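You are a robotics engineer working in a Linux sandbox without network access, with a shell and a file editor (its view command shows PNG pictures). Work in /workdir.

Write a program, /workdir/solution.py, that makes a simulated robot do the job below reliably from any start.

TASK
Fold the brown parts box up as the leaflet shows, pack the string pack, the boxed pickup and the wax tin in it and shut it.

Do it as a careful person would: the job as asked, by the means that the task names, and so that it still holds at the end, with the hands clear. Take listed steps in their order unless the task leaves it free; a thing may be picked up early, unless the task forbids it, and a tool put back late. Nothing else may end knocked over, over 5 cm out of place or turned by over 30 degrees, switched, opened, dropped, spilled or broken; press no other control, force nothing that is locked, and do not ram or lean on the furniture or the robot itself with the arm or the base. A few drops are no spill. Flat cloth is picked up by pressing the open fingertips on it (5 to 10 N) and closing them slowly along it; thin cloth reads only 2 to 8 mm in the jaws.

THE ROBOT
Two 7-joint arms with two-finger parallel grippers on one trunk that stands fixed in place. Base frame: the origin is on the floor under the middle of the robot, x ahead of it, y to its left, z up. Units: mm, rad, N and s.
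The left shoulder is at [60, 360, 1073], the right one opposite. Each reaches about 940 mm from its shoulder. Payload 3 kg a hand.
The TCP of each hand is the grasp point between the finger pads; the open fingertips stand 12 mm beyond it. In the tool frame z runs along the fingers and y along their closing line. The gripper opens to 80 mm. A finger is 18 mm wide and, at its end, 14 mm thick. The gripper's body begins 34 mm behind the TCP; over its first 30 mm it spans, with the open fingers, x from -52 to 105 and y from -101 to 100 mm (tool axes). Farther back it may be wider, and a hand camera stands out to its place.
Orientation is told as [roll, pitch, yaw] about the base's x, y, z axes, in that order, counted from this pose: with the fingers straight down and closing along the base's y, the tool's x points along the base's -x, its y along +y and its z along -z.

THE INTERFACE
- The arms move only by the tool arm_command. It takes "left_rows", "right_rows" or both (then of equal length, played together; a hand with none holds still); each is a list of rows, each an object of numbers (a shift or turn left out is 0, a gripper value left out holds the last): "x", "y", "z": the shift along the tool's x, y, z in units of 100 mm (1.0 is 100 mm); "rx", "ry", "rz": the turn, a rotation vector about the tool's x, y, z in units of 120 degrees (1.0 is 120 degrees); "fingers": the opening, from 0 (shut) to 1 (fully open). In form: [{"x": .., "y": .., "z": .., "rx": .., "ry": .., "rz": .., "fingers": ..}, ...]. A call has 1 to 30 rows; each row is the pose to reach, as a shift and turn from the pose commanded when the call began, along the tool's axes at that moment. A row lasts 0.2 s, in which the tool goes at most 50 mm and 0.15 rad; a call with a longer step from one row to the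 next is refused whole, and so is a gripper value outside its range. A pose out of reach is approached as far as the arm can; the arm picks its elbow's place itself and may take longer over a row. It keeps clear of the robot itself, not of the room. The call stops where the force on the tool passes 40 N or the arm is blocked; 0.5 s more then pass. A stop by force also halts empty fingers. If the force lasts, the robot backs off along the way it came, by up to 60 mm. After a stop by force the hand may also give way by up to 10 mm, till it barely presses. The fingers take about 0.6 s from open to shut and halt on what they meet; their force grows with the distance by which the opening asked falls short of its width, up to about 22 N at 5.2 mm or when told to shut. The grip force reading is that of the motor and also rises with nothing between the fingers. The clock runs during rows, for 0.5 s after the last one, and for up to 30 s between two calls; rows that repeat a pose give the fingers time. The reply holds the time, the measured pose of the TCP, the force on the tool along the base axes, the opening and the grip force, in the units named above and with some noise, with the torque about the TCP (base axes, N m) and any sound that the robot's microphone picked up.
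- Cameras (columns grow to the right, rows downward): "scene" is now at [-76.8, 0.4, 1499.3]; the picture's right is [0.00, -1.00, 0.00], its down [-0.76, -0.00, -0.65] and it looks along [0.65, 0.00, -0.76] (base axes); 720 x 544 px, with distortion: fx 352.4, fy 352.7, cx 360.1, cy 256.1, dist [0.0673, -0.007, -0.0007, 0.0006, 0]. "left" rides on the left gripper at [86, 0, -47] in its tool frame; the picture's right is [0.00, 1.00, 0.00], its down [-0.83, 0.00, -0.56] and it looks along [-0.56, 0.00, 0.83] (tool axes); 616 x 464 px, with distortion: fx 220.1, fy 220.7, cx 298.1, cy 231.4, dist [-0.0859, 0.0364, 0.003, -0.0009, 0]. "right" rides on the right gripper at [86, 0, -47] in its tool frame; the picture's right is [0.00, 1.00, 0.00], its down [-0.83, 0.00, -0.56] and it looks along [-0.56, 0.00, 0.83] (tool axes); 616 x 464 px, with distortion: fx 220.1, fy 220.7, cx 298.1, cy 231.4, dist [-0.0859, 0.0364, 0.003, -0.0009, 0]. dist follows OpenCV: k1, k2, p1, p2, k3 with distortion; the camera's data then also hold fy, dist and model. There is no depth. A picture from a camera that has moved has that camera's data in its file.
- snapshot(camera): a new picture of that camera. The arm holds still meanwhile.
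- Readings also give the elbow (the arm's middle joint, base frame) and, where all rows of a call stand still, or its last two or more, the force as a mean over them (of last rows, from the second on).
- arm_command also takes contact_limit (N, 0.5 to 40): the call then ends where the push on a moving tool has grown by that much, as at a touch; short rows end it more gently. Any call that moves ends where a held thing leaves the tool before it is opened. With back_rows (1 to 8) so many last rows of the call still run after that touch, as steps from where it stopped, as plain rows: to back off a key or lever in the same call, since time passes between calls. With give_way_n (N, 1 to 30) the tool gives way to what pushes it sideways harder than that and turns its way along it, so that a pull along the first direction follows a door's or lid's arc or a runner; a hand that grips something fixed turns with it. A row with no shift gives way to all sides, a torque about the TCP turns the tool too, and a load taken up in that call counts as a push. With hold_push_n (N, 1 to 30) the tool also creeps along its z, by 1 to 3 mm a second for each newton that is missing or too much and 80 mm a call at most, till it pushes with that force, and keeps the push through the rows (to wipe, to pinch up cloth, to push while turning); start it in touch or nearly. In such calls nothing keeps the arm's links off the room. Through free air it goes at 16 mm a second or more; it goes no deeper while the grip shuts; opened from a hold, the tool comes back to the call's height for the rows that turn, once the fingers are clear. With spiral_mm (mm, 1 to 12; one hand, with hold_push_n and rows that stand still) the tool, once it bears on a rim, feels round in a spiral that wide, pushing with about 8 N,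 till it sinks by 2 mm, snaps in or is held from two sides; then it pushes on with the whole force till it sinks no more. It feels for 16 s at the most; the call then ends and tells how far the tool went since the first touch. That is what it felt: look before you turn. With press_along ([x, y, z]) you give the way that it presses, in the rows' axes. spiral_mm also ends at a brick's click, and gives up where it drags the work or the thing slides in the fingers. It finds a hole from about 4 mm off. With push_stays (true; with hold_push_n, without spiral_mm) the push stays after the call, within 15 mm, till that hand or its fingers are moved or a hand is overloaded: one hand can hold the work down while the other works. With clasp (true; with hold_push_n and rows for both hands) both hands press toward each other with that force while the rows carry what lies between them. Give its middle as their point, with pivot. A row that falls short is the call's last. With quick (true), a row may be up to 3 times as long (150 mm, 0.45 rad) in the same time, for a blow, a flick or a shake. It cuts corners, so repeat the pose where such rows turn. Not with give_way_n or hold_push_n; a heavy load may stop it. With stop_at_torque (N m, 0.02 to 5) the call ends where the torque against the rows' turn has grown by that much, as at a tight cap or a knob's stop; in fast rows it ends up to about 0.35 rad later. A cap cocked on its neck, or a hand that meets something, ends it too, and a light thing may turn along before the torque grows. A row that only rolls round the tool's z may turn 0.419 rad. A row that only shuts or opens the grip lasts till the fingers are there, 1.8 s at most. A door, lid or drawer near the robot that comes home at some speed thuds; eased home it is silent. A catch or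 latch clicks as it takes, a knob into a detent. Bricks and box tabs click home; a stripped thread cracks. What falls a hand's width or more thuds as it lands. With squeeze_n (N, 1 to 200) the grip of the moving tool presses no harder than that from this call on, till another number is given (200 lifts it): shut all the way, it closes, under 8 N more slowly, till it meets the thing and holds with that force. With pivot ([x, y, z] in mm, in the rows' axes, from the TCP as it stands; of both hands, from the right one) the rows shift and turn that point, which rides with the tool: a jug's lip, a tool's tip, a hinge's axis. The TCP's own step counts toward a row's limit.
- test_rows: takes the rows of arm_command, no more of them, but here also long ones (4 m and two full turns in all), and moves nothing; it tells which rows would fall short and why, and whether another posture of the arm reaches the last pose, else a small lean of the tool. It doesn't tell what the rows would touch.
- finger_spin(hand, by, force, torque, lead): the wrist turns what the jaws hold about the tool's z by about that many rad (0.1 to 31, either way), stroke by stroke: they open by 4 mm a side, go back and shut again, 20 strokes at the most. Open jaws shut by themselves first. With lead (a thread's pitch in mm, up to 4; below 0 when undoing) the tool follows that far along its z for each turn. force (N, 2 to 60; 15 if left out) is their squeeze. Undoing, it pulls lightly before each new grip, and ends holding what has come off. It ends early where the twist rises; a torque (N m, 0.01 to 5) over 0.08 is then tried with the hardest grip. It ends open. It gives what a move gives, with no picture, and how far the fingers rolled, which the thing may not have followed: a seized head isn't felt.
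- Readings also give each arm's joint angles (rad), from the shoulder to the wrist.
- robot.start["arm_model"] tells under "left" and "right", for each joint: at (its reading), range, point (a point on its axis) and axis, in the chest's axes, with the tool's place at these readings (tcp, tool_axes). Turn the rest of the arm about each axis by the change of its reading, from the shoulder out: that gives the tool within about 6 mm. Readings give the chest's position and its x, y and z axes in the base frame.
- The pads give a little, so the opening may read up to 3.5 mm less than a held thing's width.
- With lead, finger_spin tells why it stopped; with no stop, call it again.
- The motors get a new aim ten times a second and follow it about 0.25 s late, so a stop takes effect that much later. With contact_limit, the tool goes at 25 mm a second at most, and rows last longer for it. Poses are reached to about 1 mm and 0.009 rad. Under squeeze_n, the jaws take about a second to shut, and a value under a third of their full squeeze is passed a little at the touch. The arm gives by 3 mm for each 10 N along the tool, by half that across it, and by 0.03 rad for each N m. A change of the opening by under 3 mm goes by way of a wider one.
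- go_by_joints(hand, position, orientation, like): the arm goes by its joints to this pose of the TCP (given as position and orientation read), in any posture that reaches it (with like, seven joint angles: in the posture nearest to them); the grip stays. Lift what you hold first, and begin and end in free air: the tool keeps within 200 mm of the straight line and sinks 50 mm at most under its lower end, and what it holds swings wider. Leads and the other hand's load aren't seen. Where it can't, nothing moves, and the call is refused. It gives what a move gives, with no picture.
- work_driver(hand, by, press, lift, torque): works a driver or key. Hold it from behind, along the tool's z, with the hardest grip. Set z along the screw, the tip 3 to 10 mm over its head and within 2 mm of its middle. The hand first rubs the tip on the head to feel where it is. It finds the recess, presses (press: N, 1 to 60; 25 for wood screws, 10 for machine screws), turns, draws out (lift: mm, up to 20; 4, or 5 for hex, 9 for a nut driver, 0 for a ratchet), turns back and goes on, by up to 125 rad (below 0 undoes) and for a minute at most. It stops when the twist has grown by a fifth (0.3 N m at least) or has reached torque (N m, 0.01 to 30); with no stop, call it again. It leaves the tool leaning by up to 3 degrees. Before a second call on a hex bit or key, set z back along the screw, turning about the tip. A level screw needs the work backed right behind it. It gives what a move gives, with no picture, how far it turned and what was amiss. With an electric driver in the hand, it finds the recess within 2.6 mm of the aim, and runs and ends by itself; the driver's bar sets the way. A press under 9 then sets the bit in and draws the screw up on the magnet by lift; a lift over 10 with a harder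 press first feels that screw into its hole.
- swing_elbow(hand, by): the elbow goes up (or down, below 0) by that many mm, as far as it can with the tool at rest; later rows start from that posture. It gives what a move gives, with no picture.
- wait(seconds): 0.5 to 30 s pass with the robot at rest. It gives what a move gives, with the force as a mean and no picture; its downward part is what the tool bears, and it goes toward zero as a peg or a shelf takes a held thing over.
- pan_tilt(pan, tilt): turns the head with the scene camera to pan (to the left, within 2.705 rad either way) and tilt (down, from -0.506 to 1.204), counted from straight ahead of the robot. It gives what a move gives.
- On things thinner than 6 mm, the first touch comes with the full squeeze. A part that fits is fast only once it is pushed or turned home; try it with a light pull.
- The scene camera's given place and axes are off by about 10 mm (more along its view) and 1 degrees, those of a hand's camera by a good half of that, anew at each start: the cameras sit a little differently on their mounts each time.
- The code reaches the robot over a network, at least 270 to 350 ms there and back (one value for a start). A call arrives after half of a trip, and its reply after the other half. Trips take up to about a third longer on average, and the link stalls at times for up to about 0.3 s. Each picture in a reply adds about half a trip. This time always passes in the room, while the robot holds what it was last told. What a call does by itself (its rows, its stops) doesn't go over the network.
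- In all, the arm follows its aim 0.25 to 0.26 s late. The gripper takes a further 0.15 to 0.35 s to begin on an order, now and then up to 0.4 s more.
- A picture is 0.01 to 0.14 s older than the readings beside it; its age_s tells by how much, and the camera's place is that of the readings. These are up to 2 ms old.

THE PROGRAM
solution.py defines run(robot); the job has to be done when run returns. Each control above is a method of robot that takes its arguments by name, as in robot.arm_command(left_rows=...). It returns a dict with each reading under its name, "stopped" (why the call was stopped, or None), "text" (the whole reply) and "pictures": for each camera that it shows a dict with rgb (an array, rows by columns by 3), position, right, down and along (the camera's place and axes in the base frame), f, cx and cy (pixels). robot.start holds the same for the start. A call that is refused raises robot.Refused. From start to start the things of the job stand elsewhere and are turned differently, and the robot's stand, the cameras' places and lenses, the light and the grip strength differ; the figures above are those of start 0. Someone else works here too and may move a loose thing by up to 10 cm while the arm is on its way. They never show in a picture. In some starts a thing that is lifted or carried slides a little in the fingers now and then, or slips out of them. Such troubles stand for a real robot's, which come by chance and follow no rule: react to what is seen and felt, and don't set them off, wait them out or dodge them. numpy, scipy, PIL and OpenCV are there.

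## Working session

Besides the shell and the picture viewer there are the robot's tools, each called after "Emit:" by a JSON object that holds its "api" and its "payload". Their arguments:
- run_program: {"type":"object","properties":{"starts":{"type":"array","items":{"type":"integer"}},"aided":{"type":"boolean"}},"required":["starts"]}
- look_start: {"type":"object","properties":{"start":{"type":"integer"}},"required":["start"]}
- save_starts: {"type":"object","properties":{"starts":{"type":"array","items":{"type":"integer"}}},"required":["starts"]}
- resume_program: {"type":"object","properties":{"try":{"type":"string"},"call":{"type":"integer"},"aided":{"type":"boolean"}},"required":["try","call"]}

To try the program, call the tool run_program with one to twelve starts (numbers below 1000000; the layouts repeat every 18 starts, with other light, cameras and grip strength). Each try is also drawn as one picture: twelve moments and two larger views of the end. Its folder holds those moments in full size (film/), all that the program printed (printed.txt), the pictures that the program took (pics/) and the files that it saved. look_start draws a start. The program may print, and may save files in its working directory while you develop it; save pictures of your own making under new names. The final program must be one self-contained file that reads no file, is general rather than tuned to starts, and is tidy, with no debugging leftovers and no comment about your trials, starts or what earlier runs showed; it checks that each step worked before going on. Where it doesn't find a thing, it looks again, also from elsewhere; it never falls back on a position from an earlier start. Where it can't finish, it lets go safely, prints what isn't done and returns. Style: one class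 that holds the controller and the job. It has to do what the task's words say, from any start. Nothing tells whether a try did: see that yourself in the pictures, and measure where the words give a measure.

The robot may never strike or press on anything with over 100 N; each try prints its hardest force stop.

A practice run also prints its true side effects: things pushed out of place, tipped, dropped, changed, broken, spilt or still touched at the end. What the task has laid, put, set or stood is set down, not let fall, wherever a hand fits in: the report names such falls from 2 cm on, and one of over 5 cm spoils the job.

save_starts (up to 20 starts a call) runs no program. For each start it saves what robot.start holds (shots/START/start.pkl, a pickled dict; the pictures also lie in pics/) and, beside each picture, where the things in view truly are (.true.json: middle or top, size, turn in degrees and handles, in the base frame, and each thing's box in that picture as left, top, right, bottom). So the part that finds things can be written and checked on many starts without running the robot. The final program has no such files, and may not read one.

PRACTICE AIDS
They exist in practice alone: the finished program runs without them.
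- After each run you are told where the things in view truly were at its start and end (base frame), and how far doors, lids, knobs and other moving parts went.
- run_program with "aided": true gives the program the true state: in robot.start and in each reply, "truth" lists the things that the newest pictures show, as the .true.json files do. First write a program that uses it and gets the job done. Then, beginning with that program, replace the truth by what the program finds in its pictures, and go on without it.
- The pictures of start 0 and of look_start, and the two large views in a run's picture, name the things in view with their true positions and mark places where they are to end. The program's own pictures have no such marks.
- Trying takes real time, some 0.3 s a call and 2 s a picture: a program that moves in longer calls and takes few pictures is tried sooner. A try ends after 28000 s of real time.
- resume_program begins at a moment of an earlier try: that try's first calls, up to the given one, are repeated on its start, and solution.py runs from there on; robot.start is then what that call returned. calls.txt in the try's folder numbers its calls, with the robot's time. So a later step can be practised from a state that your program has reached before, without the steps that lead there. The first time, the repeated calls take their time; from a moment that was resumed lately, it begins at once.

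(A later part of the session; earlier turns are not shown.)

```bash
cd /workdir; cat src/p2_vision.py
```

```text
    # ---------------------------------------------------------------- seeing

    def solids(self, thing, state):
        """Corners (base frame) of the convex solids that make up the box or an item."""
        origin, axes = self.frame(thing, state)
        if thing in ITEMS:
            length, width, height = ITEMS[thing]
            ring = [(-1, -1), (1, -1), (1, 1), (-1, 1)]
            if length == width:
                ring = [(cos(a), sin(a)) for a in range(0, 360, 20)]
            return [vec(*[(a * length / 2, b * width / 2, z) for a, b in ring for z in (0, height)]) @ axes.T + origin]
        placed, solids = {}, []
        for name, (parent, way, crease, outline) in PANELS.items():
            if parent:
                origin, axes = placed[parent]
                hinge = way * crease + UP * CARD / 2
                fold = turn(vec(way[1], -way[0], 0) * state[name])
                origin, axes = origin + axes @ (hinge - fold @ hinge), axes @ fold
            placed[name] = origin, axes
            solids.append(vec(*[(u, v, z) for u, v in outline for z in (0, CARD)]) @ axes.T + origin)
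        return solids

    def camera(self, view, state):
        """Place and axes of a picture's camera, corrected for how it sits on its mount."""
        error = vec(*[state[view['camera'], i] for i in range(6)])
        axes = np.transpose([view['right'], view['down'], view['along']])
        return view['position'] + axes @ error[:3], axes @ turn(error[3:])

    def on_table(self, eye, points, state):
        """Where the lines of sight through points meet the table's plane."""
        rays = points - eye
        return eye + rays * (state['table'] - eye[2]) / np.minimum(rays[..., 2:], -1e-3)

    def pixels(self, view, points):
        eye, axes = self.camera(view, self.state)
        rays = (points - eye) @ axes
        x, y = (rays[..., i] / np.maximum(rays[..., 2], 1e-3) for i in (0, 1))
        k1, k2, p1, p2, k3 = view.get('dist', np.zeros(5))
        r2 = np.minimum(x * x + y * y, 4)
        radial = 1 + r2 * (k1 + r2 * (k2 + r2 * k3))
        column = view['cx'] + view['f'] * (x * radial + 2 * p1 * x * y + p2 * (r2 + 2 * x * x))
        row = view['cy'] + view.get('fy', view['f']) * (y * radial + p1 * (r2 + 2 * y * y) + 2 * p2 * x * y)
        return np.where(r2[..., None] < 4, np.stack([column, row], -1), -99).astype(np.float32)

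    def sample(self, view, image, points):
        """Values of an image at a 2D array of base-frame points; NaN outside the picture."""
        return cv2.remap(image.astype(np.float32), self.pixels(view, points), None, cv2.INTER_LINEAR,
                         borderValue=(np.nan,) * 4)

    def grid(self, middle, reach):
        steps = np.arange(-reach, reach + 1, CELL)
        x, y = np.meshgrid(middle[0] + steps, middle[1] + steps)
        return np.stack([x, y, np.full_like(x, self.state['table'])], -1)

    def picture(self, camera):
        view = dict(self.robot.snapshot(camera=camera)['pictures'][camera], camera=camera)
        view['hands'] = [(*self.measured(hand), self.opening(hand)) for hand in HANDS]
        red, green, blue = np.moveaxis(np.log(view['rgb'].astype(np.float32) + 6), -1, 0)
        view['colour'] = np.stack([red - green, green - blue, (red + green + blue) / 3], -1)
        if camera not in self.bench_colour:
            middle = self.frame()[0] if camera in HANDS else vec(620, 100)
            seen = self.sample(view, view['colour'], self.grid(middle, 330)[::3, ::3]).reshape(-1, 3)
            seen = seen[np.isfinite(seen[:, 0])]
            hue = seen[:, 0] + seen[:, 1]
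            colour = np.median(seen[hue < np.percentile(hue, 93) - 0.25], 0)
            self.bench_colour[camera] = np.median(seen[np.abs(seen - colour)[:, :2].max(1) < 0.06], 0) * [1, 1, 0]
        view['colour'] -= self.bench_colour[camera]
        return view

    def likeness(self, view, thing):
        """How much each pixel has the colour of a thing, from 0 to 1."""
        if thing not in view:
            red, yellow, light = np.moveaxis(view['colour'], -1, 0)
            if thing == 'box':
                value = np.minimum((red + yellow - 0.21) / 0.2, (0.42 - red) / 0.1)
                value = np.minimum(value, (red + 0.02) / 0.1)
            elif thing == 'string pack':
                value = (red - np.interp(light, (4.5, 4.9), (0.42, 0.31))) / 0.12
            elif thing == 'wax tin':
                value = (-red - 0.22) / 0.2
            elif view['camera'] in HANDS:
                # Close up, the pickup's glossy black may flare, but it keeps a purplish tinge.
                purple, darkness = cv2.GaussianBlur(red - yellow, (0, 0), 1.3), np.percentile(light, 60) - light
                value = (purple - np.interp(darkness, (-0.1, 0.5), (0.075, 0.04))) / 0.06
                value = np.minimum(value, (0.25 - np.abs(red + yellow)) / 0.15)
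            else:
                around = cv2.morphologyEx(cv2.medianBlur(light.copy(), 5), cv2.MORPH_OPEN, np.ones((6, 6)))
                around = cv2.morphologyEx(around, cv2.MORPH_CLOSE, np.ones((61, 61)))
                value = np.minimum((around - light - 0.6) / 0.4, (0.22 - np.abs(red + yellow)) / 0.2)
                value = np.minimum(value, (red + 0.2) / 0.1)
            view[thing] = np.clip(value + 0.5, 0, 1)
        return view[thing]

    def cover(self, thing, view, state, grid):
        """The cells of a table map that a thing hides from a camera."""
        eye = self.camera(view, state)[0]
        mask = np.zeros(grid.shape[:2], np.uint8)
        for solid in self.solids(thing, state):
            cells = (self.on_table(eye, solid, state) - grid[0, 0])[:, :2] / CELL
            cv2.fillConvexPoly(mask, cv2.convexHull((16 * cells.clip(-999, 999)).astype(np.int32)), 1, shift=4)
        return mask

    def evidence(self, thing, view, grid):
        """A table map from 1 for a thing's colour to -1 for any other, with an item's lettering filled in."""
        evidence = np.nan_to_num(2 * self.sample(view, self.likeness(view, thing), grid) - 1)
        if thing in ITEMS:
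            hidden = self.hidden(view, grid.reshape(-1, 3)).reshape(evidence.shape)
            evidence[hidden] = -1
            evidence = cv2.morphologyEx(cv2.GaussianBlur(evidence, (3, 3), 0.7), cv2.MORPH_CLOSE,
                                        cv2.getStructuringElement(cv2.MORPH_ELLIPSE, (17, 17)))
            evidence[hidden] = 0
        return evidence

    def search(self, thing, view, middle, reach, yaws):
        """Puts a thing where its colour fills its outline best, within reach of a base-frame point."""
        size = 400 if thing == 'box' else 90
        grid, patch = self.grid(middle, reach + size), self.grid(middle, size)
        evidence = self.evidence(thing, view, grid)
        best = (-np.inf,)
        for yaw in yaws:
            place = {(thing, 'x'): middle[0], (thing, 'y'): middle[1], (thing, 'yaw'): yaw}
            inside = self.cover(thing, view, {**self.state, **place}, patch)
            rim = cv2.dilate(inside, np.ones((11, 11), np.uint8)) - inside
            template = (inside / inside.sum() - rim / rim.sum()).astype(np.float32)
            _, score, _, cell = cv2.minMaxLoc(cv2.matchTemplate(evidence, template, cv2.TM_CCORR))
            best = max(best, (score / 2, *(middle[:2] + CELL * vec(*cell) - reach), yaw))
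        self.state.update(zip([(thing, 'x'), (thing, 'y'), (thing, 'yaw')], best[1:]))
        return best[0]

    def scan(self, view, panels):
        """Tries each named crease through its range, so that a fold that failed is noticed."""
        grid = self.grid(self.frame()[0], 400)
        evidence = self.evidence('box', view, grid)
        for panel in panels:
            expected = self.state[panel]
            angles = np.r_[expected, np.arange(0, 120, 6)]
            scores = [(evidence * self.cover('box', view, {**self.state, panel: a}, grid)).sum() for a in angles]
            self.state[panel] = angles[np.argmax(scores - 0.8 * np.abs(angles - expected))]

    def hidden(self, view, points):
        """Which base-frame points lie behind a hand in a picture."""
        eye = self.camera(view, self.state)[0]
        samples = eye + (points - eye)[:, None] * np.linspace(0.2, 1, 40)[:, None] ** 2
        blocked = np.zeros(len(points), bool)
        for position, axes, opening in view['hands']:
            x, y, z = np.moveaxis((samples - position) @ axes, -1, 0)
            x, outside, back = np.abs(x), np.abs(y) - opening / 2, TIP - z
            fingers = (x < 15) & (outside > -4) & (outside < 18 + 0.35 * back) & (back > -4) & (back < 50)
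            body = (x < 38) & (np.abs(y) < 105) & (back > 42) & (back < 250)
            blocked |= (fingers | body).any(1)
        return blocked

    def edges(self, thing, view, span):
        """Pairs points on a thing's expected outline with where its colour ends, up to span pixels away."""
        eye, axes = self.camera(view, self.state)
        solids = self.solids(thing, self.state)
        corners = np.concatenate(solids)
        flat = self.on_table(eye, corners, self.state)
        ends, parts, hulls, first = [], [], [], 0
        for solid in solids:
            shadow = flat[first:first + len(solid), :2].astype(np.float32)
            hull = first + cv2.convexHull(shadow, returnPoints=False)[:, 0]
            hulls.append(np.c_[hull, np.roll(hull, -1)])
            first += len(solid)
            for pair in hulls[-1]:
                count = int(min(np.linalg.norm(flat[pair[0]] - flat[pair[1]]) / 4, 60))
                ends += [pair] * count
                parts += list((np.arange(count) + 0.5) / max(count, 1))

        def outward(pairs):
            normal = np.cross(flat[pairs[:, 1]] - flat[pairs[:, 0]], UP)
            return normal / np.maximum(np.linalg.norm(normal, axis=1, keepdims=True), 1e-9)

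        ends, parts = np.array(ends), np.array(parts)[:, None]
        points, normals = flat[ends[:, 0]] * (1 - parts) + flat[ends[:, 1]] * parts, outward(ends)
        at, beside, onward = (self.pixels(view, points + d) for d in (0, normals, np.cross(UP, normals)))
        (ax, ay), (bx, by) = (beside - at).T, (onward - at).T
        scale = np.maximum(np.abs(ax * by - ay * bx) / np.maximum(np.hypot(bx, by), 1e-6), 0.05)
        keep = ~self.hidden(view, corners[ends[:, 0]] * (1 - parts) + corners[ends[:, 1]] * parts)
        for gap in (0.2, 1.5, 3):
            probes = points + normals * gap / scale[:, None]
            for hull in hulls:
                keep &= (((probes[:, None] - flat[hull[:, 0]]) * outward(hull)).sum(-1) > 0).any(1)
        offsets = np.arange(-span - 2.75, span + 3, 0.5)
        lines = points[:, None] + (normals / scale[:, None])[:, None] * offsets[:, None]
        profile = self.sample(view, self.likeness(view, thing), lines)
        keep &= np.isfinite(profile).all(1)
        sums = np.lib.stride_tricks.sliding_window_view(np.nan_to_num(profile), 6, axis=1).sum(-1)
        within, beyond = sums[:, :-6], sums[:, 6:]
        middles = offsets[6:-5] - 0.25
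        pick = np.arange(len(points)), np.argmax(within - beyond - 0.05 * np.abs(middles), 1)
        found = keep & ((within - beyond)[pick] > 3.5)
        offset = middles[pick[1]] + ((within + beyond)[pick] - 6) / 2
        rays = (points + normals * (offset / scale)[:, None] - eye) @ axes
        return dict(view=view, ends=ends[found], parts=parts[found], rays=rays[found],
                    normals=(normals * scale[:, None])[found], expected=keep.sum())

    def misfit(self, thing, matches, state):
        """Distances in pixels between matched outline points and the edges that were seen."""
        corners = np.concatenate(self.solids(thing, state))
        errors = []
        for match in matches:
            eye, axes = self.camera(match['view'], state)
            ends = self.on_table(eye, corners, state)[match['ends']]
            model = ends[:, 0] * (1 - match['parts']) + ends[:, 1] * match['parts']
            seen = self.on_table(eye, eye + match['rays'] @ axes.T, state)
            errors.append(((seen - model) * match['normals']).sum(1) - state['edge bias'])
        return np.concatenate(errors)

    def fit(self, thing, views, freedom, spans=(9, 6, 4, 3)):
        """Adjusts a thing's place, and the values in {key: spread}, till its outline lies on the edges seen.

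        Returns the share of the outline that was found in its place.
        """
        freedom = {(thing, 'x'): 15, (thing, 'y'): 15, (thing, 'yaw'): 6, 'edge bias': 0.3, **freedom}
        keys, spread = list(freedom), vec(*freedom.values())
        self.state['edge bias'] = 0.0
        prior, change = vec(*[self.state[key] for key in keys]), np.zeros(len(keys))
        for span in spans:
            matches = [self.edges(thing, view, span) for view in views]
            error = self.misfit(thing, matches, self.state)
            if len(error) < 10:
                return 0.0
            slopes = np.transpose([self.misfit(thing, matches, {**self.state, key: self.state[key] + size / 100})
                                   - error for key, size in freedom.items()]) * 100
            for tolerance in (span / 2, span / 3, span / 5):
                weight = 0.5 / (1 + (error / tolerance) ** 2) ** 2
                step = -np.linalg.solve((slopes.T * weight) @ slopes + np.eye(len(keys)),
                                        (slopes.T * weight) @ error + change)
                change, error = change + step, error + slopes @ step
            self.state.update(zip(keys, prior + spread * change))
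        return (np.abs(error) < 1.5).sum() / sum(match['expected'] for match in matches)

    def look(self, hand, expected=None):
        """Finds the box anew with a hand's camera and measures the creases in {panel: expected angle}."""
        view = self.picture(hand)
        before = {**self.state, **(expected or {})}
        results = []
        for moved in (False, True):
            self.state = dict(before)
            if moved:
                self.search('box', view, self.frame()[0], 150, before['box', 'yaw'] + np.arange(-48, 49, 3))
            self.scan(view, expected or ())
            freedom = {panel: 2 for panel in PANELS if self.state[panel] > 5}
            results.append((self.fit('box', [view], {**freedom, **dict.fromkeys(expected or (), 8)}), self.state))
            if results[-1][0] > 0.65:
                break
        share, self.state = max(results, key=lambda result: result[0])
        if share < 0.4:
            self.state = before
            raise RuntimeError('the box is not seen where it should be')
        return view

    def inspect_box(self):
        """Measures every crease from high above."""
        self.hover('left', (-60, 50), (0, 0, 0), 320, grip=80)
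        if self.state['back wall'] < 60:
            self.look('left', {panel: self.state[panel] for panel in PANELS if not panel.endswith(('floor', 'tab'))})
        self.park('left')

    def find_blank(self):
        for pan in (0, 0.4, -0.4):
            self.reply = self.robot.pan_tilt(pan=pan, tilt=0.86)
            self.reply = self.robot.wait(seconds=0.5)
            view = self.picture('scene')
            self.search('box', view, vec(560, 0), 450, np.arange(-180, 180, 4))
            if self.fit('box', [view], {}) > 0.4:
                return view
        raise RuntimeError('the flat blank is not in sight')

    def view_from(self, hand, spot, height, yaw=0, lean=0):
        """A picture from above a base-frame spot, or from as near to it as the arm gets."""
        tool = tool_axes((yaw, lean * cos(yaw), lean * sin(yaw)))
        shoulder = vec(*self.arms[hand]['point'][0][:2], self.state['table'] + height)
        spot = vec(*spot[:2], shoulder[2])
        for _ in range(15):
            if self.inverse(hand, spot, tool)[1]:
                break
            spot += 0.04 * (shoulder - spot) * np.sign(np.linalg.norm(spot - shoulder) - 500)
        self.hover(hand, self.to_box(spot), attitude_of(self.frame()[1].T @ tool, hand), height, grip=80)
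        return self.picture(hand)

    def survey(self):
        """Finds the flat blank, and from it the table's height and how the cameras sit on their mounts."""
        for hand in HANDS:
            self.park(hand, 0, grip=80)
        self.find_blank()
        views = []
        for hand, side in HANDS.items():
            for offset, height, yaw, lean in (((20, 60 * side), 280, 0, 22), ((0, 50 * side), 170, -85 * side, 0),
                                              ((0, 0), 110, -150 * side, 0), ((-30, 0), 80, 0, 0)):
                origin, axes = self.frame()
                views.append(self.view_from(hand, origin + axes @ (50 * ALONG) + vec(*offset, 0), height, yaw, lean))
                if lean:
                    self.search('box', views[-1], origin, 150, self.state['box', 'yaw'] + np.arange(-48, 49, 2))
            if hand == 'left':
                self.move(hand, (vec(0, 30, 25), (0, -6, 0)))
                self.state['table'] += (self.touch(hand, -20) + corner((0, -6, 0), -UP))[2] - CARD
                self.let_go(hand)
            self.park(hand, 0)
        mounts = {(hand, i): spread for hand in HANDS for i, spread in enumerate((5, 5, 12, 0.7, 0.7, 0.7))}
        self.fit('box', views, mounts, spans=(18, 14, 10, 6, 4, 3))
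        shares = [self.fit('box', [view], FIXED, spans=(3,)) for view in views]
        self.log(f'survey {np.round(shares, 2).tolist()} {self.state["table"]:.2f}')  #DEV
        if min(shares) < 0.45:
            self.state.update(dict.fromkeys(mounts, 0.0))
            raise RuntimeError('the pictures of the blank do not agree')
        head = {('scene', i): spread for i, spread in enumerate((10, 10, 25, 1, 1, 1))}
        self.fit('box', [self.picture('scene')], {**FIXED, **head}, spans=(16, 12, 8, 5, 3))
```

```bash
cd /workdir; cat src/p3_fold.py
```

```text
    # ---------------------------------------------------------------- ways of working the card

    def approach(self, hand, point, attitude, **options):
        """Goes over a point of the box, looks whether the box is still there, and goes down."""
        for _ in range(3):
            self.hover(hand, point, attitude, **options)
            self.look(hand)
            if np.linalg.norm((self.aimed_tip(hand) - point)[:2]) < 8:
                break
        self.move(hand, (vec(point[0], point[1], max(point[2], 75)), attitude))
        self.move_exactly(hand, point, contact_limit=8, step=5)

    def hold(self, hand, u, v, attitude, force=25, **options):
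        """Presses the blank onto the table and keeps it so."""
        self.approach(hand, vec(u, v, 14), attitude, **options)
        self.touch(hand, -3, 4)
        self.stay(hand, 6, hold_push_n=force, push_stays=True, press_along=-UP)

    def hinge(self, panel, place):
        """For a panel whose parent lies flat: a point of its crease, the way it folds, and its depth."""
        _, way, crease, outline = PANELS[panel]
        depth = max(way[:2] @ point for point in outline) - crease
        return way * crease + np.abs(np.cross(way, UP)) * place, -way, depth

    def lift_edge(self, hand, panel, place, attitude, **options):
        """Gets a flat panel off the table: a fingertip pushes on its cut edge and swings it up briskly."""
        hinge, inward, depth = self.hinge(panel, place)
        start = hinge - inward * (depth + 5) - corner(attitude, inward - UP)
        for attempt in range(5):
            self.hover(hand, start, attitude, **options)
            self.look(hand, {panel: self.state[panel]})
            if self.state[panel] > 20:
                return
            self.move(hand, (start + 40 * UP, attitude))
            self.move_exactly(hand, start + 6 * UP, contact_limit=6, step=5)
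            self.move(hand, start - 2 * UP, contact_limit=2, step=1.2)
            self.stay(hand, 9, hold_push_n=12 + attempt, press_along=inward)
            self.log('push', hand)  #DEV
            pressed, radius = self.aimed_tip(hand), depth - 3
            self.move(hand, *[pressed + radius * (inward * (1 - cos(a)) + UP * sin(a)) for a in range(13, 79, 13)])
            self.log('arc', hand)  #DEV
            self.shift(hand, 3 * UP - inward * (0.8 * radius + 8), step=12)
            self.state[panel] = 35
        raise RuntimeError(f'the {panel} does not come off the table')

    def crease(self, hand, panel, place, attitude, end_attitude, angle, strokes=1, dwell=8):
        """Slips a fingertip under a lifted panel and bends it far over, as card springs back by a third."""
        hinge, inward, depth = self.hinge(panel, place)
        attitude, end_attitude, radius = vec(*attitude), vec(*end_attitude), 26

        def pushing(a):
            leaning = attitude + (end_attitude - attitude) * np.clip((a - 90) / 30, 0, 1)
            r = radius + (37 - radius) * np.clip((a - 90) / 60, 0, 1)
            point = hinge - inward * (r * cos(a) + 1.5 * sin(a)) + UP * (1.5 + r * sin(a) - 1.5 * cos(a))
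            return point - corner(leaning, inward - UP), leaning

        foot = hinge - corner(attitude, inward - UP)
        start = foot - inward * (depth + 3)
        self.move(hand, (start + 55 * UP, attitude))
        self.move_exactly(hand, start + 4 * UP, contact_limit=8, step=5)
        raising = [foot - inward * (depth * cos(a) + 1.5 * sin(a)) + UP * max(4, depth * (sin(a) - 1) + radius)
                   for a in range(30, 91, 15)]
        self.move(hand, *raising, step=6)
        for _ in range(strokes):
            self.move(hand, *map(pushing, np.linspace(90, angle, 8)), step=6, rest=dwell)
            self.log('fold', hand)  #DEV
            self.move(hand, *map(pushing, np.linspace(angle, 70, 7)), step=12)
        self.move(hand, (hinge - 40 * inward + 70 * UP, attitude), step=15)

    def fold_flat_panel(self, hand, panel, lift, press, angle, least, elbow=0.4, **options):
        """Lifts and creases a panel till it stands at `least` degrees by itself."""
        self.lift_edge(hand, panel, *lift, elbow=elbow)
        hinge, inward, _ = self.hinge(panel, press[0])
        for _ in range(3):
            self.crease(hand, panel, *press, angle, **options)
            self.move(hand, (hinge + 120 * UP, press[1]))
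            self.look(hand, {panel: 0.66 * min(angle, 160) - 14})
            if self.state[panel] >= least:
                return
        raise RuntimeError(f'the {panel} does not stay up')

    # ---------------------------------------------------------------- the leaflet's steps

    def fold_near_side(self):
        self.hold('left', 50, 40, (0, 20, 18))
        self.fold_flat_panel('right', 'near side', (35, (0, 0, -12)), (-35, (0, 0, -18), (0, -10, -20)),
                             angle=150, least=65, strokes=2, dwell=4)

    def fold_far_side(self):
        self.park('left', -180)
        self.hold('right', -42, -20, (0, 0, -18))
        self.fold_flat_panel('left', 'far side', (-15, (-180, 0, 12)), (35, (-180, 0, 18), (-180, 10, 20)),
                             angle=150, least=65, strokes=2, dwell=4)

    def obstacles(self, views, grid):
        """A table map of what is not bare table: things on it, its edges and what lies beyond them."""
        maps = []
        for view in views:
            colour = self.sample(view, cv2.GaussianBlur(view['colour'], (0, 0), 1.2), grid)
            slope = np.hypot(*np.gradient(colour[..., 2]))
            busy = ((slope > 0.04) | (np.abs(colour[..., :2]).max(-1) > 0.1)).astype(np.float32)
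            busy[cv2.dilate(self.cover('box', view, self.state, grid), np.ones((9, 9), np.uint8)) > 0] = 0
            maps.append(np.where(np.isnan(slope), 1, busy))
        return np.min(maps, 0).astype(np.float32)

    def choose_workplace(self, views):
        """The place and turn for the blank where both arms work well and the table around it is free."""
        origin, yaw = self.frame()[0], self.state['box', 'yaw']
        middle, reach, size = vec(520, 25), 300, 400
        busy = self.obstacles(views, self.grid(middle, reach + size))
        patch = self.grid(vec(0, 0), size)
        places = self.grid(middle, reach)
        best = (np.inf,)
        for new_yaw in range(-8, 21, 4):
            u, v, _ = np.moveaxis(patch @ turn(new_yaw * UP), -1, 0)
            blank = (np.abs(u) < np.interp(v, (-205, -200, -135, -128, 125, 240, 255, 320, 325),
                                           (-1, 80, 80, 131, 131, 120, 75, 60, -1)))
            fingers = (u > 0) & (u < 172) & (v > -130) & (v < 330)
            near_fingers = (u < 0) & (u > -150) & (v > -60) & (v < 230)
            room = (blank + 0.3 * fingers + 0.05 * near_fingers).astype(np.float32)
            cost = cv2.matchTemplate(busy, room, cv2.TM_CCORR) / 40 + ((new_yaw - 4) / 8) ** 2
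            cost += ((places[..., 0] - middle[0]) / 90) ** 2 + ((places[..., 1] - middle[1]) / 35) ** 2
            cell = np.unravel_index(np.argmin(cost), cost.shape)
            best = min(best, (cost[cell], *places[cell][:2], new_yaw))
        return vec(*best[1:3], origin[2]), best[3] - yaw

    def square_up(self):
        """Takes the blank by its raised side and slides it in front of the robot."""
        views = [self.picture('scene'), self.view_from('right', vec(540, 0), 330, lean=25)]
        self.look('right', {'near side': 80})
        grip = vec(-82, 20, 22)
        self.approach('right', grip - 2 * ACROSS, (90, 0, 0), grip=40)
        place, swing = self.choose_workplace(views)
        self.log(f'workplace {place} {swing + self.state["box", "yaw"]:.0f}')  #DEV
        self.stay('right', 5, grip=0)
        if not 0.5 < self.opening('right') < 6:
            raise RuntimeError('the near side is not between the fingers')
        self.move('right', (self.to_box(place) + turn(swing * UP) @ grip, (90 + swing, 0, 0)), step=15)
        self.stay('right', 3, grip=40)
        self.state.update({('box', 'x'): place[0], ('box', 'y'): place[1]})
        self.state['box', 'yaw'] += swing
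        self.hover('right', (0, 0), (90, 0, 0), 150, grip=80)
        self.look('right', {'near side': 80})
        if np.linalg.norm(self.to_box(place)) > 20:
            raise RuntimeError('the blank did not come along')

    def fold_ear(self, hand, side, end):
        """Sweeps an ear inwards, low down and with the hand turning along so that it pushes squarely."""
        hinge = vec(81.5 * side, 68.3 * end, 14)

        def behind(angle, gap=0, rise=0):
            along, normal = vec(-side * sin(angle), end * cos(angle), 0), vec(side * cos(angle), end * sin(angle), 0)
            lean = 5 * np.clip((90 - angle) / 45, 0, 1) * normal[:2]
            return (hinge + along * (41 - angle / 48) + normal * (10 + gap) + rise * UP,
                    vec(-end * (angle if side < 0 else 180 - angle), *lean))

        self.reach(hand, *behind(0, 24))
        self.move(hand, *map(behind, np.linspace(0, 145, 20)), step=12, rest=4)
        self.log('ear', hand)  #DEV
        self.move(hand, *map(behind, (128, 110, 92, 75)), behind(72, 3, 55), step=15)

    def pinch_back_ear(self, side):
        """Squeezes a back ear against its side, so that it stays square and cannot catch the back wall."""
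        self.reach('left', vec(75 * side, 102, 12), (-90, 0, 0), grip=47)
        self.move('left', vec(75 * side, 40, 12), step=10)
        self.log('sweep', 'left')  #DEV
        self.move('left', (vec(71 * side, 40, 12), (-90, 0, 0), 27), (vec(76.5 * side, 40, 12), (-90, 0, 0), 13),
                  grip=47, step=1.4, rest=6)
        self.log('pinch', 'left')  #DEV
        self.move('left', vec(75 * side, 40, 12), grip=47, rest=3)
        self.move('left', vec(75 * side, 92, 12), vec(75 * side, 92, 70), step=15)

    def check_ears(self, hand, end, angle):
        ears = {f'{side} {end} ear': angle for side in SIDES}
        self.hover(hand, (0, 20 * HANDS[hand]), (-90 * HANDS[hand], 0, 0), grip=80)
        self.look(hand, {**ears, 'near side': 80, 'far side': 80})
        if min(self.state[ear] for ear in ears) < 50:
            raise RuntimeError(f'a {end} ear still stands out')

    def fold_front_ears(self):
        self.hold('left', 0, 180, (-90, 0, 5), force=15, grip=80)
        for side in SIDES.values():
            self.fold_ear('right', side, -1)
        self.check_ears('right', 'front', 76)

    def fold_back_ears(self):
        self.hold('right', 0, -155, (90, 0, -5), force=20, grip=80)
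        for side in SIDES.values():
            self.fold_ear('left', side, 1)
            self.pinch_back_ear(side)
        self.check_ears('left', 'back', 92)

    def on_inner_wall(self, front, inner, radius):
        """A point on the inner wall's outer face, for the angles of the front wall and of the bend above it."""
        return vec(0, -71.7 - 55.7 * cos(front) - radius * cos(front + inner) - 1.5 * sin(front + inner),
                   1.5 + 55.7 * sin(front) + radius * sin(front + inner) - 1.5 * cos(front + inner))

    def raise_front_wall(self):
        self.park('right', 90)
        self.hold('left', 0, 35, (-90, -4, 0))
        self.log('hold', 'left')  #DEV
        self.lift_edge('right', 'inner wall', 0, (90, -5, 0))
        attitude = (90, 0, -10)
        edge = corner(attitude, ALONG - UP)
        self.move('right', (vec(0, -186, 50), attitude))
        self.move_exactly('right', vec(0, -186, 5), contact_limit=8, step=5)
        path = [vec(0, -167, 4), vec(0, -140, 6), self.on_inner_wall(8, 72, 8)]
        path += [self.on_inner_wall(angle, 62, 10) for angle in range(15, 86, 10)]
        self.move('right', *(path - edge), step=7, rest=3)
        self.log('front', 'right')  #DEV
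        path = [self.on_inner_wall(60, 50, 10), self.on_inner_wall(35, 50, 10), vec(0, -150, 50), vec(0, -150, 110)]
        self.move('right', *(path - edge), step=12)
        self.look('right', {'front wall': 37, 'inner wall': 35})
        if self.state['front wall'] < 20:
            raise RuntimeError('the front wall did not come up')

    def straddling(self, front, angle, lean, outer):
        """The waypoint with one finger on the inner wall, `angle` below level, and the other at v = outer."""
        inner = self.on_inner_wall(front, 180 - front + angle, 30) + vec(0, 6.9, -5) * max(0, sin(angle))
        opening = (inner[1] - outer) / cos(lean)
        return inner - vec(0, cos(lean), sin(lean)) * opening / 2, vec(0, 0, -lean), opening

    def roll_inner_wall(self):
        """Rolls the inner wall over the ears between the open fingers."""
        hand, attitude, self.clicks = 'right', (0, 0, -35), 0
        self.hold('left', 0, 170, (-90, 0, 8), force=17, grip=80)
        if self.rolled_before:
            path = [vec(0, -71.7 - 40 * cos(a) - 6, 1.5 + 40 * sin(a)) + 30 * vec(0, cos(35), sin(35)) for a in (45, 60, 80)]
            self.reach(hand, path[0] - 25 * ALONG, attitude, grip=60)
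        else:
            path = [self.on_inner_wall(*at) - corner(attitude, ALONG, 40)
                    for at in ((30, 40, 35), (50, 40, 35), (70, 48, 37), (78, 60, 42))]
            self.reach(hand, path[0], attitude, grip=40)
        self.move(hand, *path, step=8, hard=True)
        self.log('F', hand)  #DEV
        for at in ((-20, 35), (-10, 35), (0, 30)):
            self.move(hand, self.straddling(80, *at, -86)[:2], grip=40, rest=2, hard=True)
            self.log(f'roll {at}', hand)  #DEV
        # A little sawing frees the wall from the tops of the ears.
        for _ in range(4):
            point = self.aimed_tip(hand) - 2 * UP
            self.move(hand, *[point - 4 * ALONG, point + 4 * ALONG] * 5, point, step=4, hard=True)
            self.log('dither', hand)  #DEV
        self.let_go('left')
        for at in ((20, 20, -80), (40, 10, -78), (55, 5, -77), (70, 0, -76), (80, 0, -75), (90, 0, -74)):
            self.move(hand, self.straddling(87, *at), rest=3, hard=True)
            self.log(f'roll {at}', hand)  #DEV
        self.rolled_before = True

    def press_tabs_home(self):
        """Squeezes the tabs over their slots, leans the palm on the wall and eases the grip so that they sink."""
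        hand = 'right'
        for _ in range(5):
            self.stay(hand, 4, grip=15, hard=True)
            self.move(hand, (vec(*self.aimed_tip(hand)[:2], 13), (0, 0, 0)), step=4, hard=True)
            self.stay(hand, 8, grip=0, squeeze_n=18, hard=True)
            fine(self, 'pinch')  #DEV
            for squeeze in (18, 10, 7, 6, 5, 4):
                self.stay(hand, 3, grip=0, squeeze_n=squeeze, hard=True)
                self.stay(hand, 10, hold_push_n=29, hard=True)
                fine(self, f'squeeze {squeeze}')  #DEV
                if self.clicks >= 2:
                    break
            self.stay(hand, 5, grip=14, squeeze_n=200, hard=True)
            self.stay(hand, 10, hold_push_n=29, hard=True)
            fine(self, 'open')  #DEV
            if self.clicks >= 2:
                break
        self.shift(hand, 14 * UP, grip=30, rest=3)

    def lock_front_wall(self):
        self.park('right', 0)
        if self.state['front wall'] < 80:
            self.roll_inner_wall()
        else:
            self.approach('right', vec(0, -68.3, 22), (0, 0, 0), grip=30)
        self.press_tabs_home()
        self.state.update({panel: 90.0 for panel in PANELS if panel.endswith(('side', 'front ear'))})
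        self.state.update({'wall top': 88.0, 'inner wall': 92.0})
        self.hover('right', (0, -80), (0, 0, 0), 150, grip=80)
        self.look('right', {'front wall': 90})
        if self.state['front wall'] < 80 or self.clicks < 2:
            raise RuntimeError('the tabs are not in their slots')

    def fold_near_wing(self):
        self.park('left', 0)
        self.hold('left', 52, 228, (0, 25, 18))
        self.fold_flat_panel('right', 'near wing', (205, (0, 0, -12)), (200, (0, 0, -12), (0, -5, -12)),
                             angle=168, least=75)

    def fold_far_wing(self):
        self.park('left', -180)
        self.hold('right', -45, 203, (0, -5, -18))
        self.fold_flat_panel('left', 'far wing', (218, (-180, 0, 17)), (226, (-180, 0, 18), (-180, 8, 20)),
                             angle=168, least=75, elbow=0.75)

    def crease_flap(self):
        """Bends the flap only part of the way: its spring against the inner wall is what keeps the lid shut."""
        self.park('left', -90)
        self.hold('right', 0, 132, (90, -4, 0))
        self.fold_flat_panel('left', 'flap', (0, (-90, -5, 0)), (0, (-90, 0, 0), (-90, 0, 0)),
                             angle=93, least=35, dwell=2)

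    def raise_back_wall(self):
        """Takes the tray by its front wall and tips it over onto its back wall and down again."""
        def tipped(angle):
            return (vec(0, 71.8 - 140.1 * cos(angle) + 20.5 * sin(angle), 2.5 + 140.1 * sin(angle) + 20.5 * cos(angle)),
                    vec(0, 0, angle))

        self.approach('left', vec(0, -68.3, 22), (0, 0, 0), grip=30)
        self.stay('left', 8, grip=0, squeeze_n=9)
        self.move('left', *map(tipped, range(0, 91, 5)), step=15, rest=10)
        self.log('tipped', 'left')  #DEV
        self.move('left', *map(tipped, range(90, -1, -6)), step=20)
        self.stay('left', 4, grip=20, squeeze_n=200)
        self.log('down', 'left')  #DEV
        self.move('left', vec(0, -68.3, 12), step=4)
        self.touch('left', 2, 4)
        self.log('palm', 'left')  #DEV
        self.stay('left', 12, hold_push_n=30)
        self.log('palm', 'left')  #DEV
        self.let_go('left')
        self.hover('left', (0, -70), (0, 0, 0), 230, grip=80)
        self.look('left', {'back wall': 38})
        if self.state['back wall'] < 25:
            raise RuntimeError('the back wall did not stay up')
```

```bash
cd /workdir; cat src/p4_pack.py src/p5_shut.py src/p9_job.py
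```

```text
    # ---------------------------------------------------------------- packing

    def place_of(self, item):
        """An item's foot point and turn in the box frame."""
        return self.to_box(self.frame(item)[0]), self.state[item, 'yaw'] - self.state['box', 'yaw']

    def is_over_box(self, item):
        return (np.abs(self.place_of(item)[0][:2]) < (80, 70)).all()

    def expect(self, item, point, yaw):
        origin, axes = self.frame()
        x, y, _ = origin + axes @ point
        self.state.update({(item, 'x'): x, (item, 'y'): y, (item, 'z'): point[2],
                           (item, 'yaw'): yaw + self.state['box', 'yaw']})

    def spot(self, item, view, reach):
        """Looks for an item within reach of where it is expected. Tells whether it is there."""
        before = dict(self.state)
        length, width, _ = ITEMS[item]
        score = self.search(item, view, self.frame(item)[0], reach, range(0, 180, 180 if length == width else 5))
        share = self.fit(item, [view], {}, spans=(9, 6, 4, 3) if view['camera'] in HANDS else (3, 2))
        self.log(f'spot {item} {score:.2f} {share:.2f} {self.item_error(item)}')  #DEV
        if score < 0.5:
            self.state = before
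        return score >= 0.5

    def find_item(self, item):
        """Searches the whole table: with the head first, then with each hand from high above."""
        self.expect(item, self.to_box(vec(650, 30, self.state['table'])), 0)
        if self.spot(item, self.picture('scene'), 400):
            return
        for hand, side in HANDS.items():
            view = self.view_from(hand, vec(620, 130 * side), 330, lean=15)
            self.park(hand)
            if self.spot(item, view, 400):
                return
        raise RuntimeError(f'the {item} is not in sight')

    def choose_grip(self, item, hands):
        """Hand and waypoint to take an item across its width, and whether that grip is square to it.

        The hand's body is to stay off the table, the box and the leaflet that leans behind the items.
        """
        foot, item_yaw = self.place_of(item)
        length, width, _ = ITEMS[item]
        away = self.frame()[1][0]
        options = []
        for hand, half_turn, skew, lean in product(hands, (0, 180), (0, -18, 18, -34, 34, -60, 60, 90), range(-40, 41, 8)):
            yaw = wrap(item_yaw + half_turn + skew, -60 * HANDS[hand])
            skew = abs(skew) * (length != width)
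            square = abs(lean) <= 8 and not skew
            opening = 80 if skew else width + (8 if self.is_over_box(item) else 18)
            lengthwise, crosswise, _ = turn(yaw * UP).T
            tilt = -7 * np.clip(1.2 * crosswise @ away, -1, 1) ** 3 * (foot[0] > 100)
            attitude = vec(yaw, *(lean * lengthwise + tilt * crosswise)[:2])
            point = foot + UP * max(6, 1.5 - corner(attitude, -UP, opening)[2])
            body = point + BODY @ tool_axes(attitude).T
            u, v, z = body.T
            on_leaflet = ((body - foot) @ away - 0.6 * z).max() - 45
            on_box = np.min([95 - np.abs(u), v + 85, 240 - v, np.interp(v, (90, 130, 220), (52, 100, 155)) - z], 0).max()
            cost = (60 * (not square) + abs(lean) + 3 * skew + 2 * max(0, 25 - z.min()) + max(0, on_leaflet)
                    + 4 * max(0, on_box) + abs(yaw + 30 * HANDS[hand]) / 30 - HANDS[hand] * self.frame(item)[0][1] / 30)
            cost += 150 * sum(abs(wrap(yaw - failed, 0, 180)) < 12 and np.linalg.norm(foot - at) < 12
                              for at, failed in self.failed_grips)
            if z.min() > 6 and skew < 35:
                options.append((cost, hand, (point, attitude, opening), square))
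        for _, hand, waypoint, square in sorted(options, key=lambda option: option[0]):
            if self.inverse(hand, *self.pose(*waypoint[:2]))[1]:
                return hand, waypoint, square
        raise RuntimeError(f'the {item} is out of reach')

    def take(self, item):
        """Grips an item, looking again on the way down. Returns the hand and whether it is square to the item."""
        hand, (point, attitude, opening), square = self.choose_grip(item, HANDS)
        self.log(f'grip {item} {hand} {point} {attitude} {square}')  #DEV
        self.park(hand, attitude[0], grip=80)
        self.move(hand, (point + 170 * UP, attitude))
        for height in (90, 50, 50, 50, 50):
            self.move(hand, (point + height * UP, attitude), rest=1)
            if not self.spot(item, self.picture(hand), 150):
                raise RuntimeError(f'the {item} is no longer there')
            hand, (point, attitude, opening), square = self.choose_grip(item, [hand])
            if np.abs(attitude - self.attitude(hand)).max() > 25:
                self.hover(hand, point, attitude, 170, grip=80)
            elif height == 50 and np.linalg.norm((point - self.aimed_tip(hand))[:2]) < 6:
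                break
        self.move_exactly(hand, point + 25 * UP, attitude, grip=opening, contact_limit=5, step=5)
        if self.move(hand, point, contact_limit=4, step=3) and self.tip(hand)[2] > point[2] + 3:
            self.failed_grips.append((self.place_of(item)[0], attitude[0]))
            raise RuntimeError(f'the fingers do not get down beside the {item}')
        self.stay(hand, 7, grip=0)
        self.log(f'gripped {self.opening(hand):.1f} {attitude}', hand)  #DEV
        self.check_held(hand, item)
        return hand, square and self.opening(hand) < ITEMS[item][1] + 2

    def check_held(self, hand, item):
        if self.opening(hand) < ITEMS[item][1] - 6:
            raise RuntimeError(f'the {item} is not between the fingers')

    def carry(self, hand, item, *waypoints):
        self.move(hand, *waypoints, step=20)
        self.check_held(hand, item)

    def lower(self, hand, point):
        """Lowers a held item till it rests. Tells by how much it is held up above the point."""
        if not self.move(hand, point + 7 * UP, contact_limit=4, step=4):
            self.move(hand, point - 5 * UP, contact_limit=3, step=1.5)
        self.log('down', hand)  #DEV
        return self.tip(hand)[2] - point[2]

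    def release(self, hand, item):
        self.stay(hand, 6, grip=max(ITEMS[item][1], self.opening(hand)) + 5)
        self.shift(hand, 22 * UP, step=8)

    def bring_nearer(self, hand, item):
        """Puts an item that only a leaning hand could take on a free spot where an upright one can."""
        point, away = self.aimed_tip(hand), self.frame()[1][0]
        shoulders = [self.to_box(vec(*arm['point'][0][:2], self.state['table'])) for arm in map(self.arms.get, HANDS)]
        others = [self.place_of(other)[0] for other in ITEMS if other != item]

        def cost(spot):
            limits = [np.linalg.norm(spot - shoulders, axis=1).min() - 750, min(190 - spot[0], 190 + spot[1]),
                      (spot - point) @ away + 30, *(105 - np.linalg.norm(spot - others, axis=1))]
            return np.linalg.norm(spot - point) + 8 * np.maximum(limits, 0).sum()

        spots = sorted((vec(u, v, point[2]) for u, v in product(range(-40, 281, 10), range(-240, 161, 10))), key=cost)
        spot = next((spot for spot in spots[:300] if self.inverse(hand, *self.pose(spot, self.attitude(hand)))[1]), point)
        self.log(f'nearer {spot}')  #DEV
        self.carry(hand, item, point + 35 * UP, vec(max(spot[0], 190), spot[1], point[2] + 35), spot + 35 * UP)
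        self.lower(hand, spot)
        self.release(hand, item)
        self.park(hand)

    def put_in(self, hand, item):
        """Carries an item round the open lid and sets it down in the box where the fingers have room."""
        yaw, landing = BERTHS[item][0], vec(*BERTHS[item][1], CARD)
        u, v, z = self.aimed_tip(hand)
        depth = z - self.place_of(item)[0][2]
        attitude = vec(wrap(yaw, -20 * HANDS[hand], 180), 0, 0)
        beside = vec(max(u - 40, 150), landing[1], 72 + depth) if v > 60 else vec(u, v, 72 + depth)
        self.carry(hand, item, vec(u, v, 72 + depth), beside, (landing + (69 + depth) * UP, attitude))
        for attempt in range(3):
            self.stay(hand, 1)
            self.check_held(hand, item)
            view = self.look(hand)
            self.expect(item, self.tip(hand) - depth * UP, yaw)
            share = self.fit(item, [view], {(item, 'z'): 1, (item, 'yaw'): 1}, spans=(30, 20, 12, 8, 5))
            lengthwise = turn(yaw * UP)[:, 0]
            slid = lengthwise * ((self.place_of(item)[0] - self.tip(hand)) @ lengthwise)
            self.log(f'in hand {share:.2f} slid {slid} {self.item_error(item)}', hand)  #DEV
            point = landing - slid + depth * UP
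            self.move_exactly(hand, point + 64 * UP, attitude)
            if self.lower(hand, point) < (13 if attempt < 2 else 32):
                break
            self.carry(hand, item, point + 69 * UP)
        else:
            raise RuntimeError(f'the {item} does not go down into the box')
        self.check_held(hand, item)
        self.release(hand, item)
        self.expect(item, landing, yaw)

    def push_home(self, hand, item):
        """Pushes an item that lies in the box towards its wall, to leave room for the next."""
        yaw, landing, home = BERTHS[item]
        way = np.sign(vec(*home, 0) - vec(*landing, 0))
        foot = self.place_of(item)[0]
        distance = (vec(*home, 0) - foot) @ way
        if distance < 8:
            return
        extent = max((foot - self.to_box(point)) @ way for point in self.solids(item, self.state)[0])
        behind = foot + 5 * UP - way * (extent + FINGER_THICK)
        self.move(hand, foot + 62 * UP, grip=0, rest=4)
        self.move_exactly(hand, behind - 8 * way + 55 * UP)
        if self.move(hand, behind - 8 * way, contact_limit=4, step=4):
            raise RuntimeError(f'the fingers do not get behind the {item}')
        self.move(hand, behind + distance * way, contact_limit=5, step=3)
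        self.shift(hand, -4 * way)
        self.expect(item, foot + distance * way, yaw)

    def look_into_box(self, hand, item):
        foot, yaw = self.place_of(item)
        self.hover(hand, (15, 0), (wrap(BERTHS[item][0], -20 * HANDS[hand], 180), 0, 0), 130, grip=80)
        self.stay(hand, 2)
        view = self.look(hand)
        self.expect(item, vec(*foot[:2], CARD), yaw)
        if not self.spot(item, view, 80):
            raise RuntimeError(f'the {item} is not seen in the box')

    def put_back(self, hand, item, position, axes):
        point, attitude = self.to_box(position + TIP * axes[:, 2]), attitude_of(self.frame()[1].T @ axes, hand)
        self.carry(hand, item, vec(*self.aimed_tip(hand)[:2], 80), (vec(*point[:2], 80), attitude), point + 30 * UP)
        self.lower(hand, point)
        self.release(hand, item)

    def is_packed(self, item):
        """Whether an item lies in the box, clear of where the lid's wings and flap come down."""
        u, v, _ = np.transpose([self.to_box(point) for point in self.solids(item, self.state)[0]])
        return np.abs(u).max() < 75 and v.min() > -57 and v.max() < 70

    def fetch(self, item):
        """Brings an item into the box, by way of a nearer spot if need be. Returns the hand that did it."""
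        for _ in range(3):
            hand, square = self.take(item)
            source = self.aim[hand]
            try:
                if square:
                    self.put_in(hand, item)
                    return hand
                self.bring_nearer(hand, item)
            except RuntimeError:
                if self.reply[hand + '_gripper_force'] > 4 and self.opening(hand) > 30:
                    self.put_back(hand, item, *source)
                raise
            self.find_item(item)
        raise RuntimeError(f'the {item} cannot be gripped squarely')

    def pack(self, item):
        hand = 'right'
        self.find_item(item)
        if self.is_over_box(item):
            self.look_into_box(hand, item)
        if not self.is_packed(item):
            self.clear_hands()
            hand = self.fetch(item)
        self.push_home(hand, item)
        self.look_into_box(hand, item)
        if not self.is_packed(item):
            raise RuntimeError(f'the {item} is not in its place in the box')

    def pack_string_pack(self):
        for item in ITEMS:
            self.find_item(item)
        self.pack('string pack')

    def pack_boxed_pickup(self):
        self.pack('boxed pickup')

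    def pack_wax_tin(self):
        self.pack('wax tin')

    # ---------------------------------------------------------------- shutting

    def on_cover(self, angles, radius):
        """A point on the outer face of the lid or flap, for the angles of back wall, lid and perhaps flap."""
        point, total = vec(0, 71.8, 1.5), 0
        for angle, length in zip(angles, (*(48.9, 132.8)[:len(angles) - 1], radius)):
            total += angle
            point = point + length * vec(0, cos(total), sin(total))
        return point + vec(0, sin(total), -cos(total)) * CARD / 2

    def on_lid(self, lid, back=90):
        """The waypoint at which one finger leads the lid while the other comes to lie behind the back wall."""
        total = back + lid
        radius = np.interp(total, (30, 45, 73, 96, 132), (142, 120, 110, 92, 69))
        opening = np.interp(total, (73, 96), (0, 76))
        lean = np.interp(total, (132, 154, 166, 182), (52, 31, 24, 5))
        leading = opening / 2 + FINGER_THICK * np.clip((180 - total - lean) / 20, 0, 1)
        return self.on_cover((back, lid), radius) + vec(0, cos(lean), -sin(lean)) * leading, vec(0, 4, lean), opening

    def inspect_cover(self):
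        """Measures the back wall, the lid and the flap, and tells whether the box is shut."""
        self.hover('left', (-60, 50), (0, 0, 0), 320, grip=80)
        view, grid = self.picture('left'), self.grid(self.frame()[0], 400)
        evidence = self.evidence('box', view, grid)
        guesses = [{'back wall': back, 'lid': lid, 'flap': 50 if back + lid < 170 else 90}
                   for back, lid in product(range(30, 91, 6), range(0, 91, 6))]
        self.look('left', max(guesses, key=lambda g: (evidence * self.cover('box', view, {**self.state, **g}, grid)).sum()))
        return self.state['back wall'] + self.state['lid'] > 176

    def swing_lid_over(self):
        """Brings the lid from behind the box to above it, while the other hand keeps the box from sliding."""
        back, lid = self.state['back wall'], self.state['lid']
        point, attitude, opening = self.on_lid(lid, back - 7)
        self.hover('left', point + 35 * ALONG, attitude, 240, grip=opening, elbow=0)
        self.move('left', point + vec(0, 35, 35))
        self.move_exactly('left', point, contact_limit=5, step=5)
        self.park('right', 90)
        self.reach('right', vec(0, -84 if back + lid < 125 else -140, 41), (90, 0, -35))
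        self.log('under', 'left', 'right')  #DEV
        path = [(max(bend, lid), at) for bend, at in ((0, 45), (3, 70), (5, 80), (8, 88), (25, 90), (42, 90), (50, 90),
                                                      (57, 90), (64, 90)) if at >= min(back, 90)]
        self.move('left', point, *[self.on_lid(*at) for at in path if sum(at) < 135], grip=opening, step=12)
        self.log('swung', 'left', 'right')  #DEV
        self.move('right', vec(0, -140, 50), (vec(0, -135, 95), (90, 0, -3)))
        self.move('left', *[self.on_lid(*at) for at in path if sum(at) >= 135], step=8)
        self.state.update({'back wall': 89, 'lid': 64})
        for tolerance in (2.5, 3, 4, 6):
            self.look('right')
            slid = self.aimed_tip('left') - self.on_lid(64)[0]
            self.log(f'slid {slid}')  #DEV
            self.move_exactly('left', *self.on_lid(64)[:2], step=2)
            if np.linalg.norm(slid) < tolerance:
                return
        raise RuntimeError('the box slides away under the lid')

    def tuck_flap(self):
        """Bends the flap in by its tip, no farther than needed, and guides it behind the front wall like a shoehorn."""
        def against_tip(flap, gap=0):
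            attitude = vec(90, 0, -np.interp(flap, (50, 98), (3, 22)))
            tip = self.on_cover((90, 64, flap), 40.5)
            return tip + 10 * tool_axes(attitude)[:, 2] - corner(attitude, ALONG) - gap * ALONG, attitude

        flap = np.clip(self.state['flap'], 25, 50)
        self.move_exactly('right', *against_tip(flap, 25))
        self.log('ready', 'left', 'right')  #DEV
        self.move('right', *map(against_tip, np.linspace(flap, 99, 8)), step=8)
        self.log('tucked', 'left', 'right')  #DEV
        self.move('left', *map(self.on_lid, (68, 72, 76)), step=3)
        self.log('entered', 'left', 'right')  #DEV
        jammed = self.force('left')[2] > 9
        self.shift('right', vec(0, -70, 10), step=15)
        self.log('left it', 'left', 'right')  #DEV
        if jammed:
            raise RuntimeError('the flap does not go in')

    def shut(self):
        if self.inspect_cover():
            return
        self.swing_lid_over()
        self.tuck_flap()
        self.move('left', *map(self.on_lid, (80, 84, 88, 92)), step=4, rest=20)
        self.log('pressed', 'left')  #DEV
        self.park('right')
        self.shift('left', vec(0, 4, 8), step=3)
        if not self.inspect_cover():
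            raise RuntimeError('the lid does not stay shut')

    # ---------------------------------------------------------------- the job

    def clear_hands(self):
        """Takes both hands up and out to their sides, the higher one first unless the other is in its way."""
        def is_out(hand):
            return self.measured(hand)[0][1] * HANDS[hand] > 385 and self.tip(hand)[2] > 150

        for hand in sorted(HANDS, key=lambda hand: -self.tip(hand)[2]) * 3:
            try:
                if not is_out(hand):
                    if self.joint_room(hand, self.reply[hand + '_joint angles']) < 0.08:
                        self.unwind(hand)
                    self.let_go(hand)
                    self.park(hand)
            except RuntimeError as trouble:
                print(f'The {hand} hand is held up: {trouble}')
        if not all(map(is_out, HANDS)):
            raise RuntimeError('the hands do not get clear')

    def attempt(self, step, tries=4):
        """Does a step; after a trouble it lets go, looks how the box stands now and tries again."""
        for number in range(tries):
            try:
                if number:
                    self.clear_hands()
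                    if step != self.survey:
                        self.inspect_box()
                step()
                self.clear_hands()
                self.mark(step.__name__)  #DEV
                return True
            except (RuntimeError, self.robot.Refused) as trouble:
                self.trouble(trouble)  #DEV
                print(f'{step.__name__.replace("_", " ")}: {trouble}')
        return False

    def steps(self):
        return [self.survey, self.fold_near_side, self.square_up, self.fold_far_side, self.fold_front_ears,
                self.fold_back_ears, self.raise_front_wall, self.lock_front_wall, self.fold_near_wing,
                self.fold_far_wing, self.crease_flap, self.raise_back_wall, self.pack_string_pack,
                self.pack_boxed_pickup, self.pack_wax_tin, self.shut]

    def do_job(self):
        steps = self.steps()
        while steps and self.attempt(steps[0]):
            steps.pop(0)
        if not steps:
            print('The box is folded, packed and shut.')
            return
        print('Not done:', ', '.join(step.__name__.replace('_', ' ') for step in steps))
        try:
            self.clear_hands()
        except (RuntimeError, self.robot.Refused) as trouble:
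            print('The hands could not be taken clear:', trouble)


def run(robot):
    BoxPacker(robot).do_job()
```

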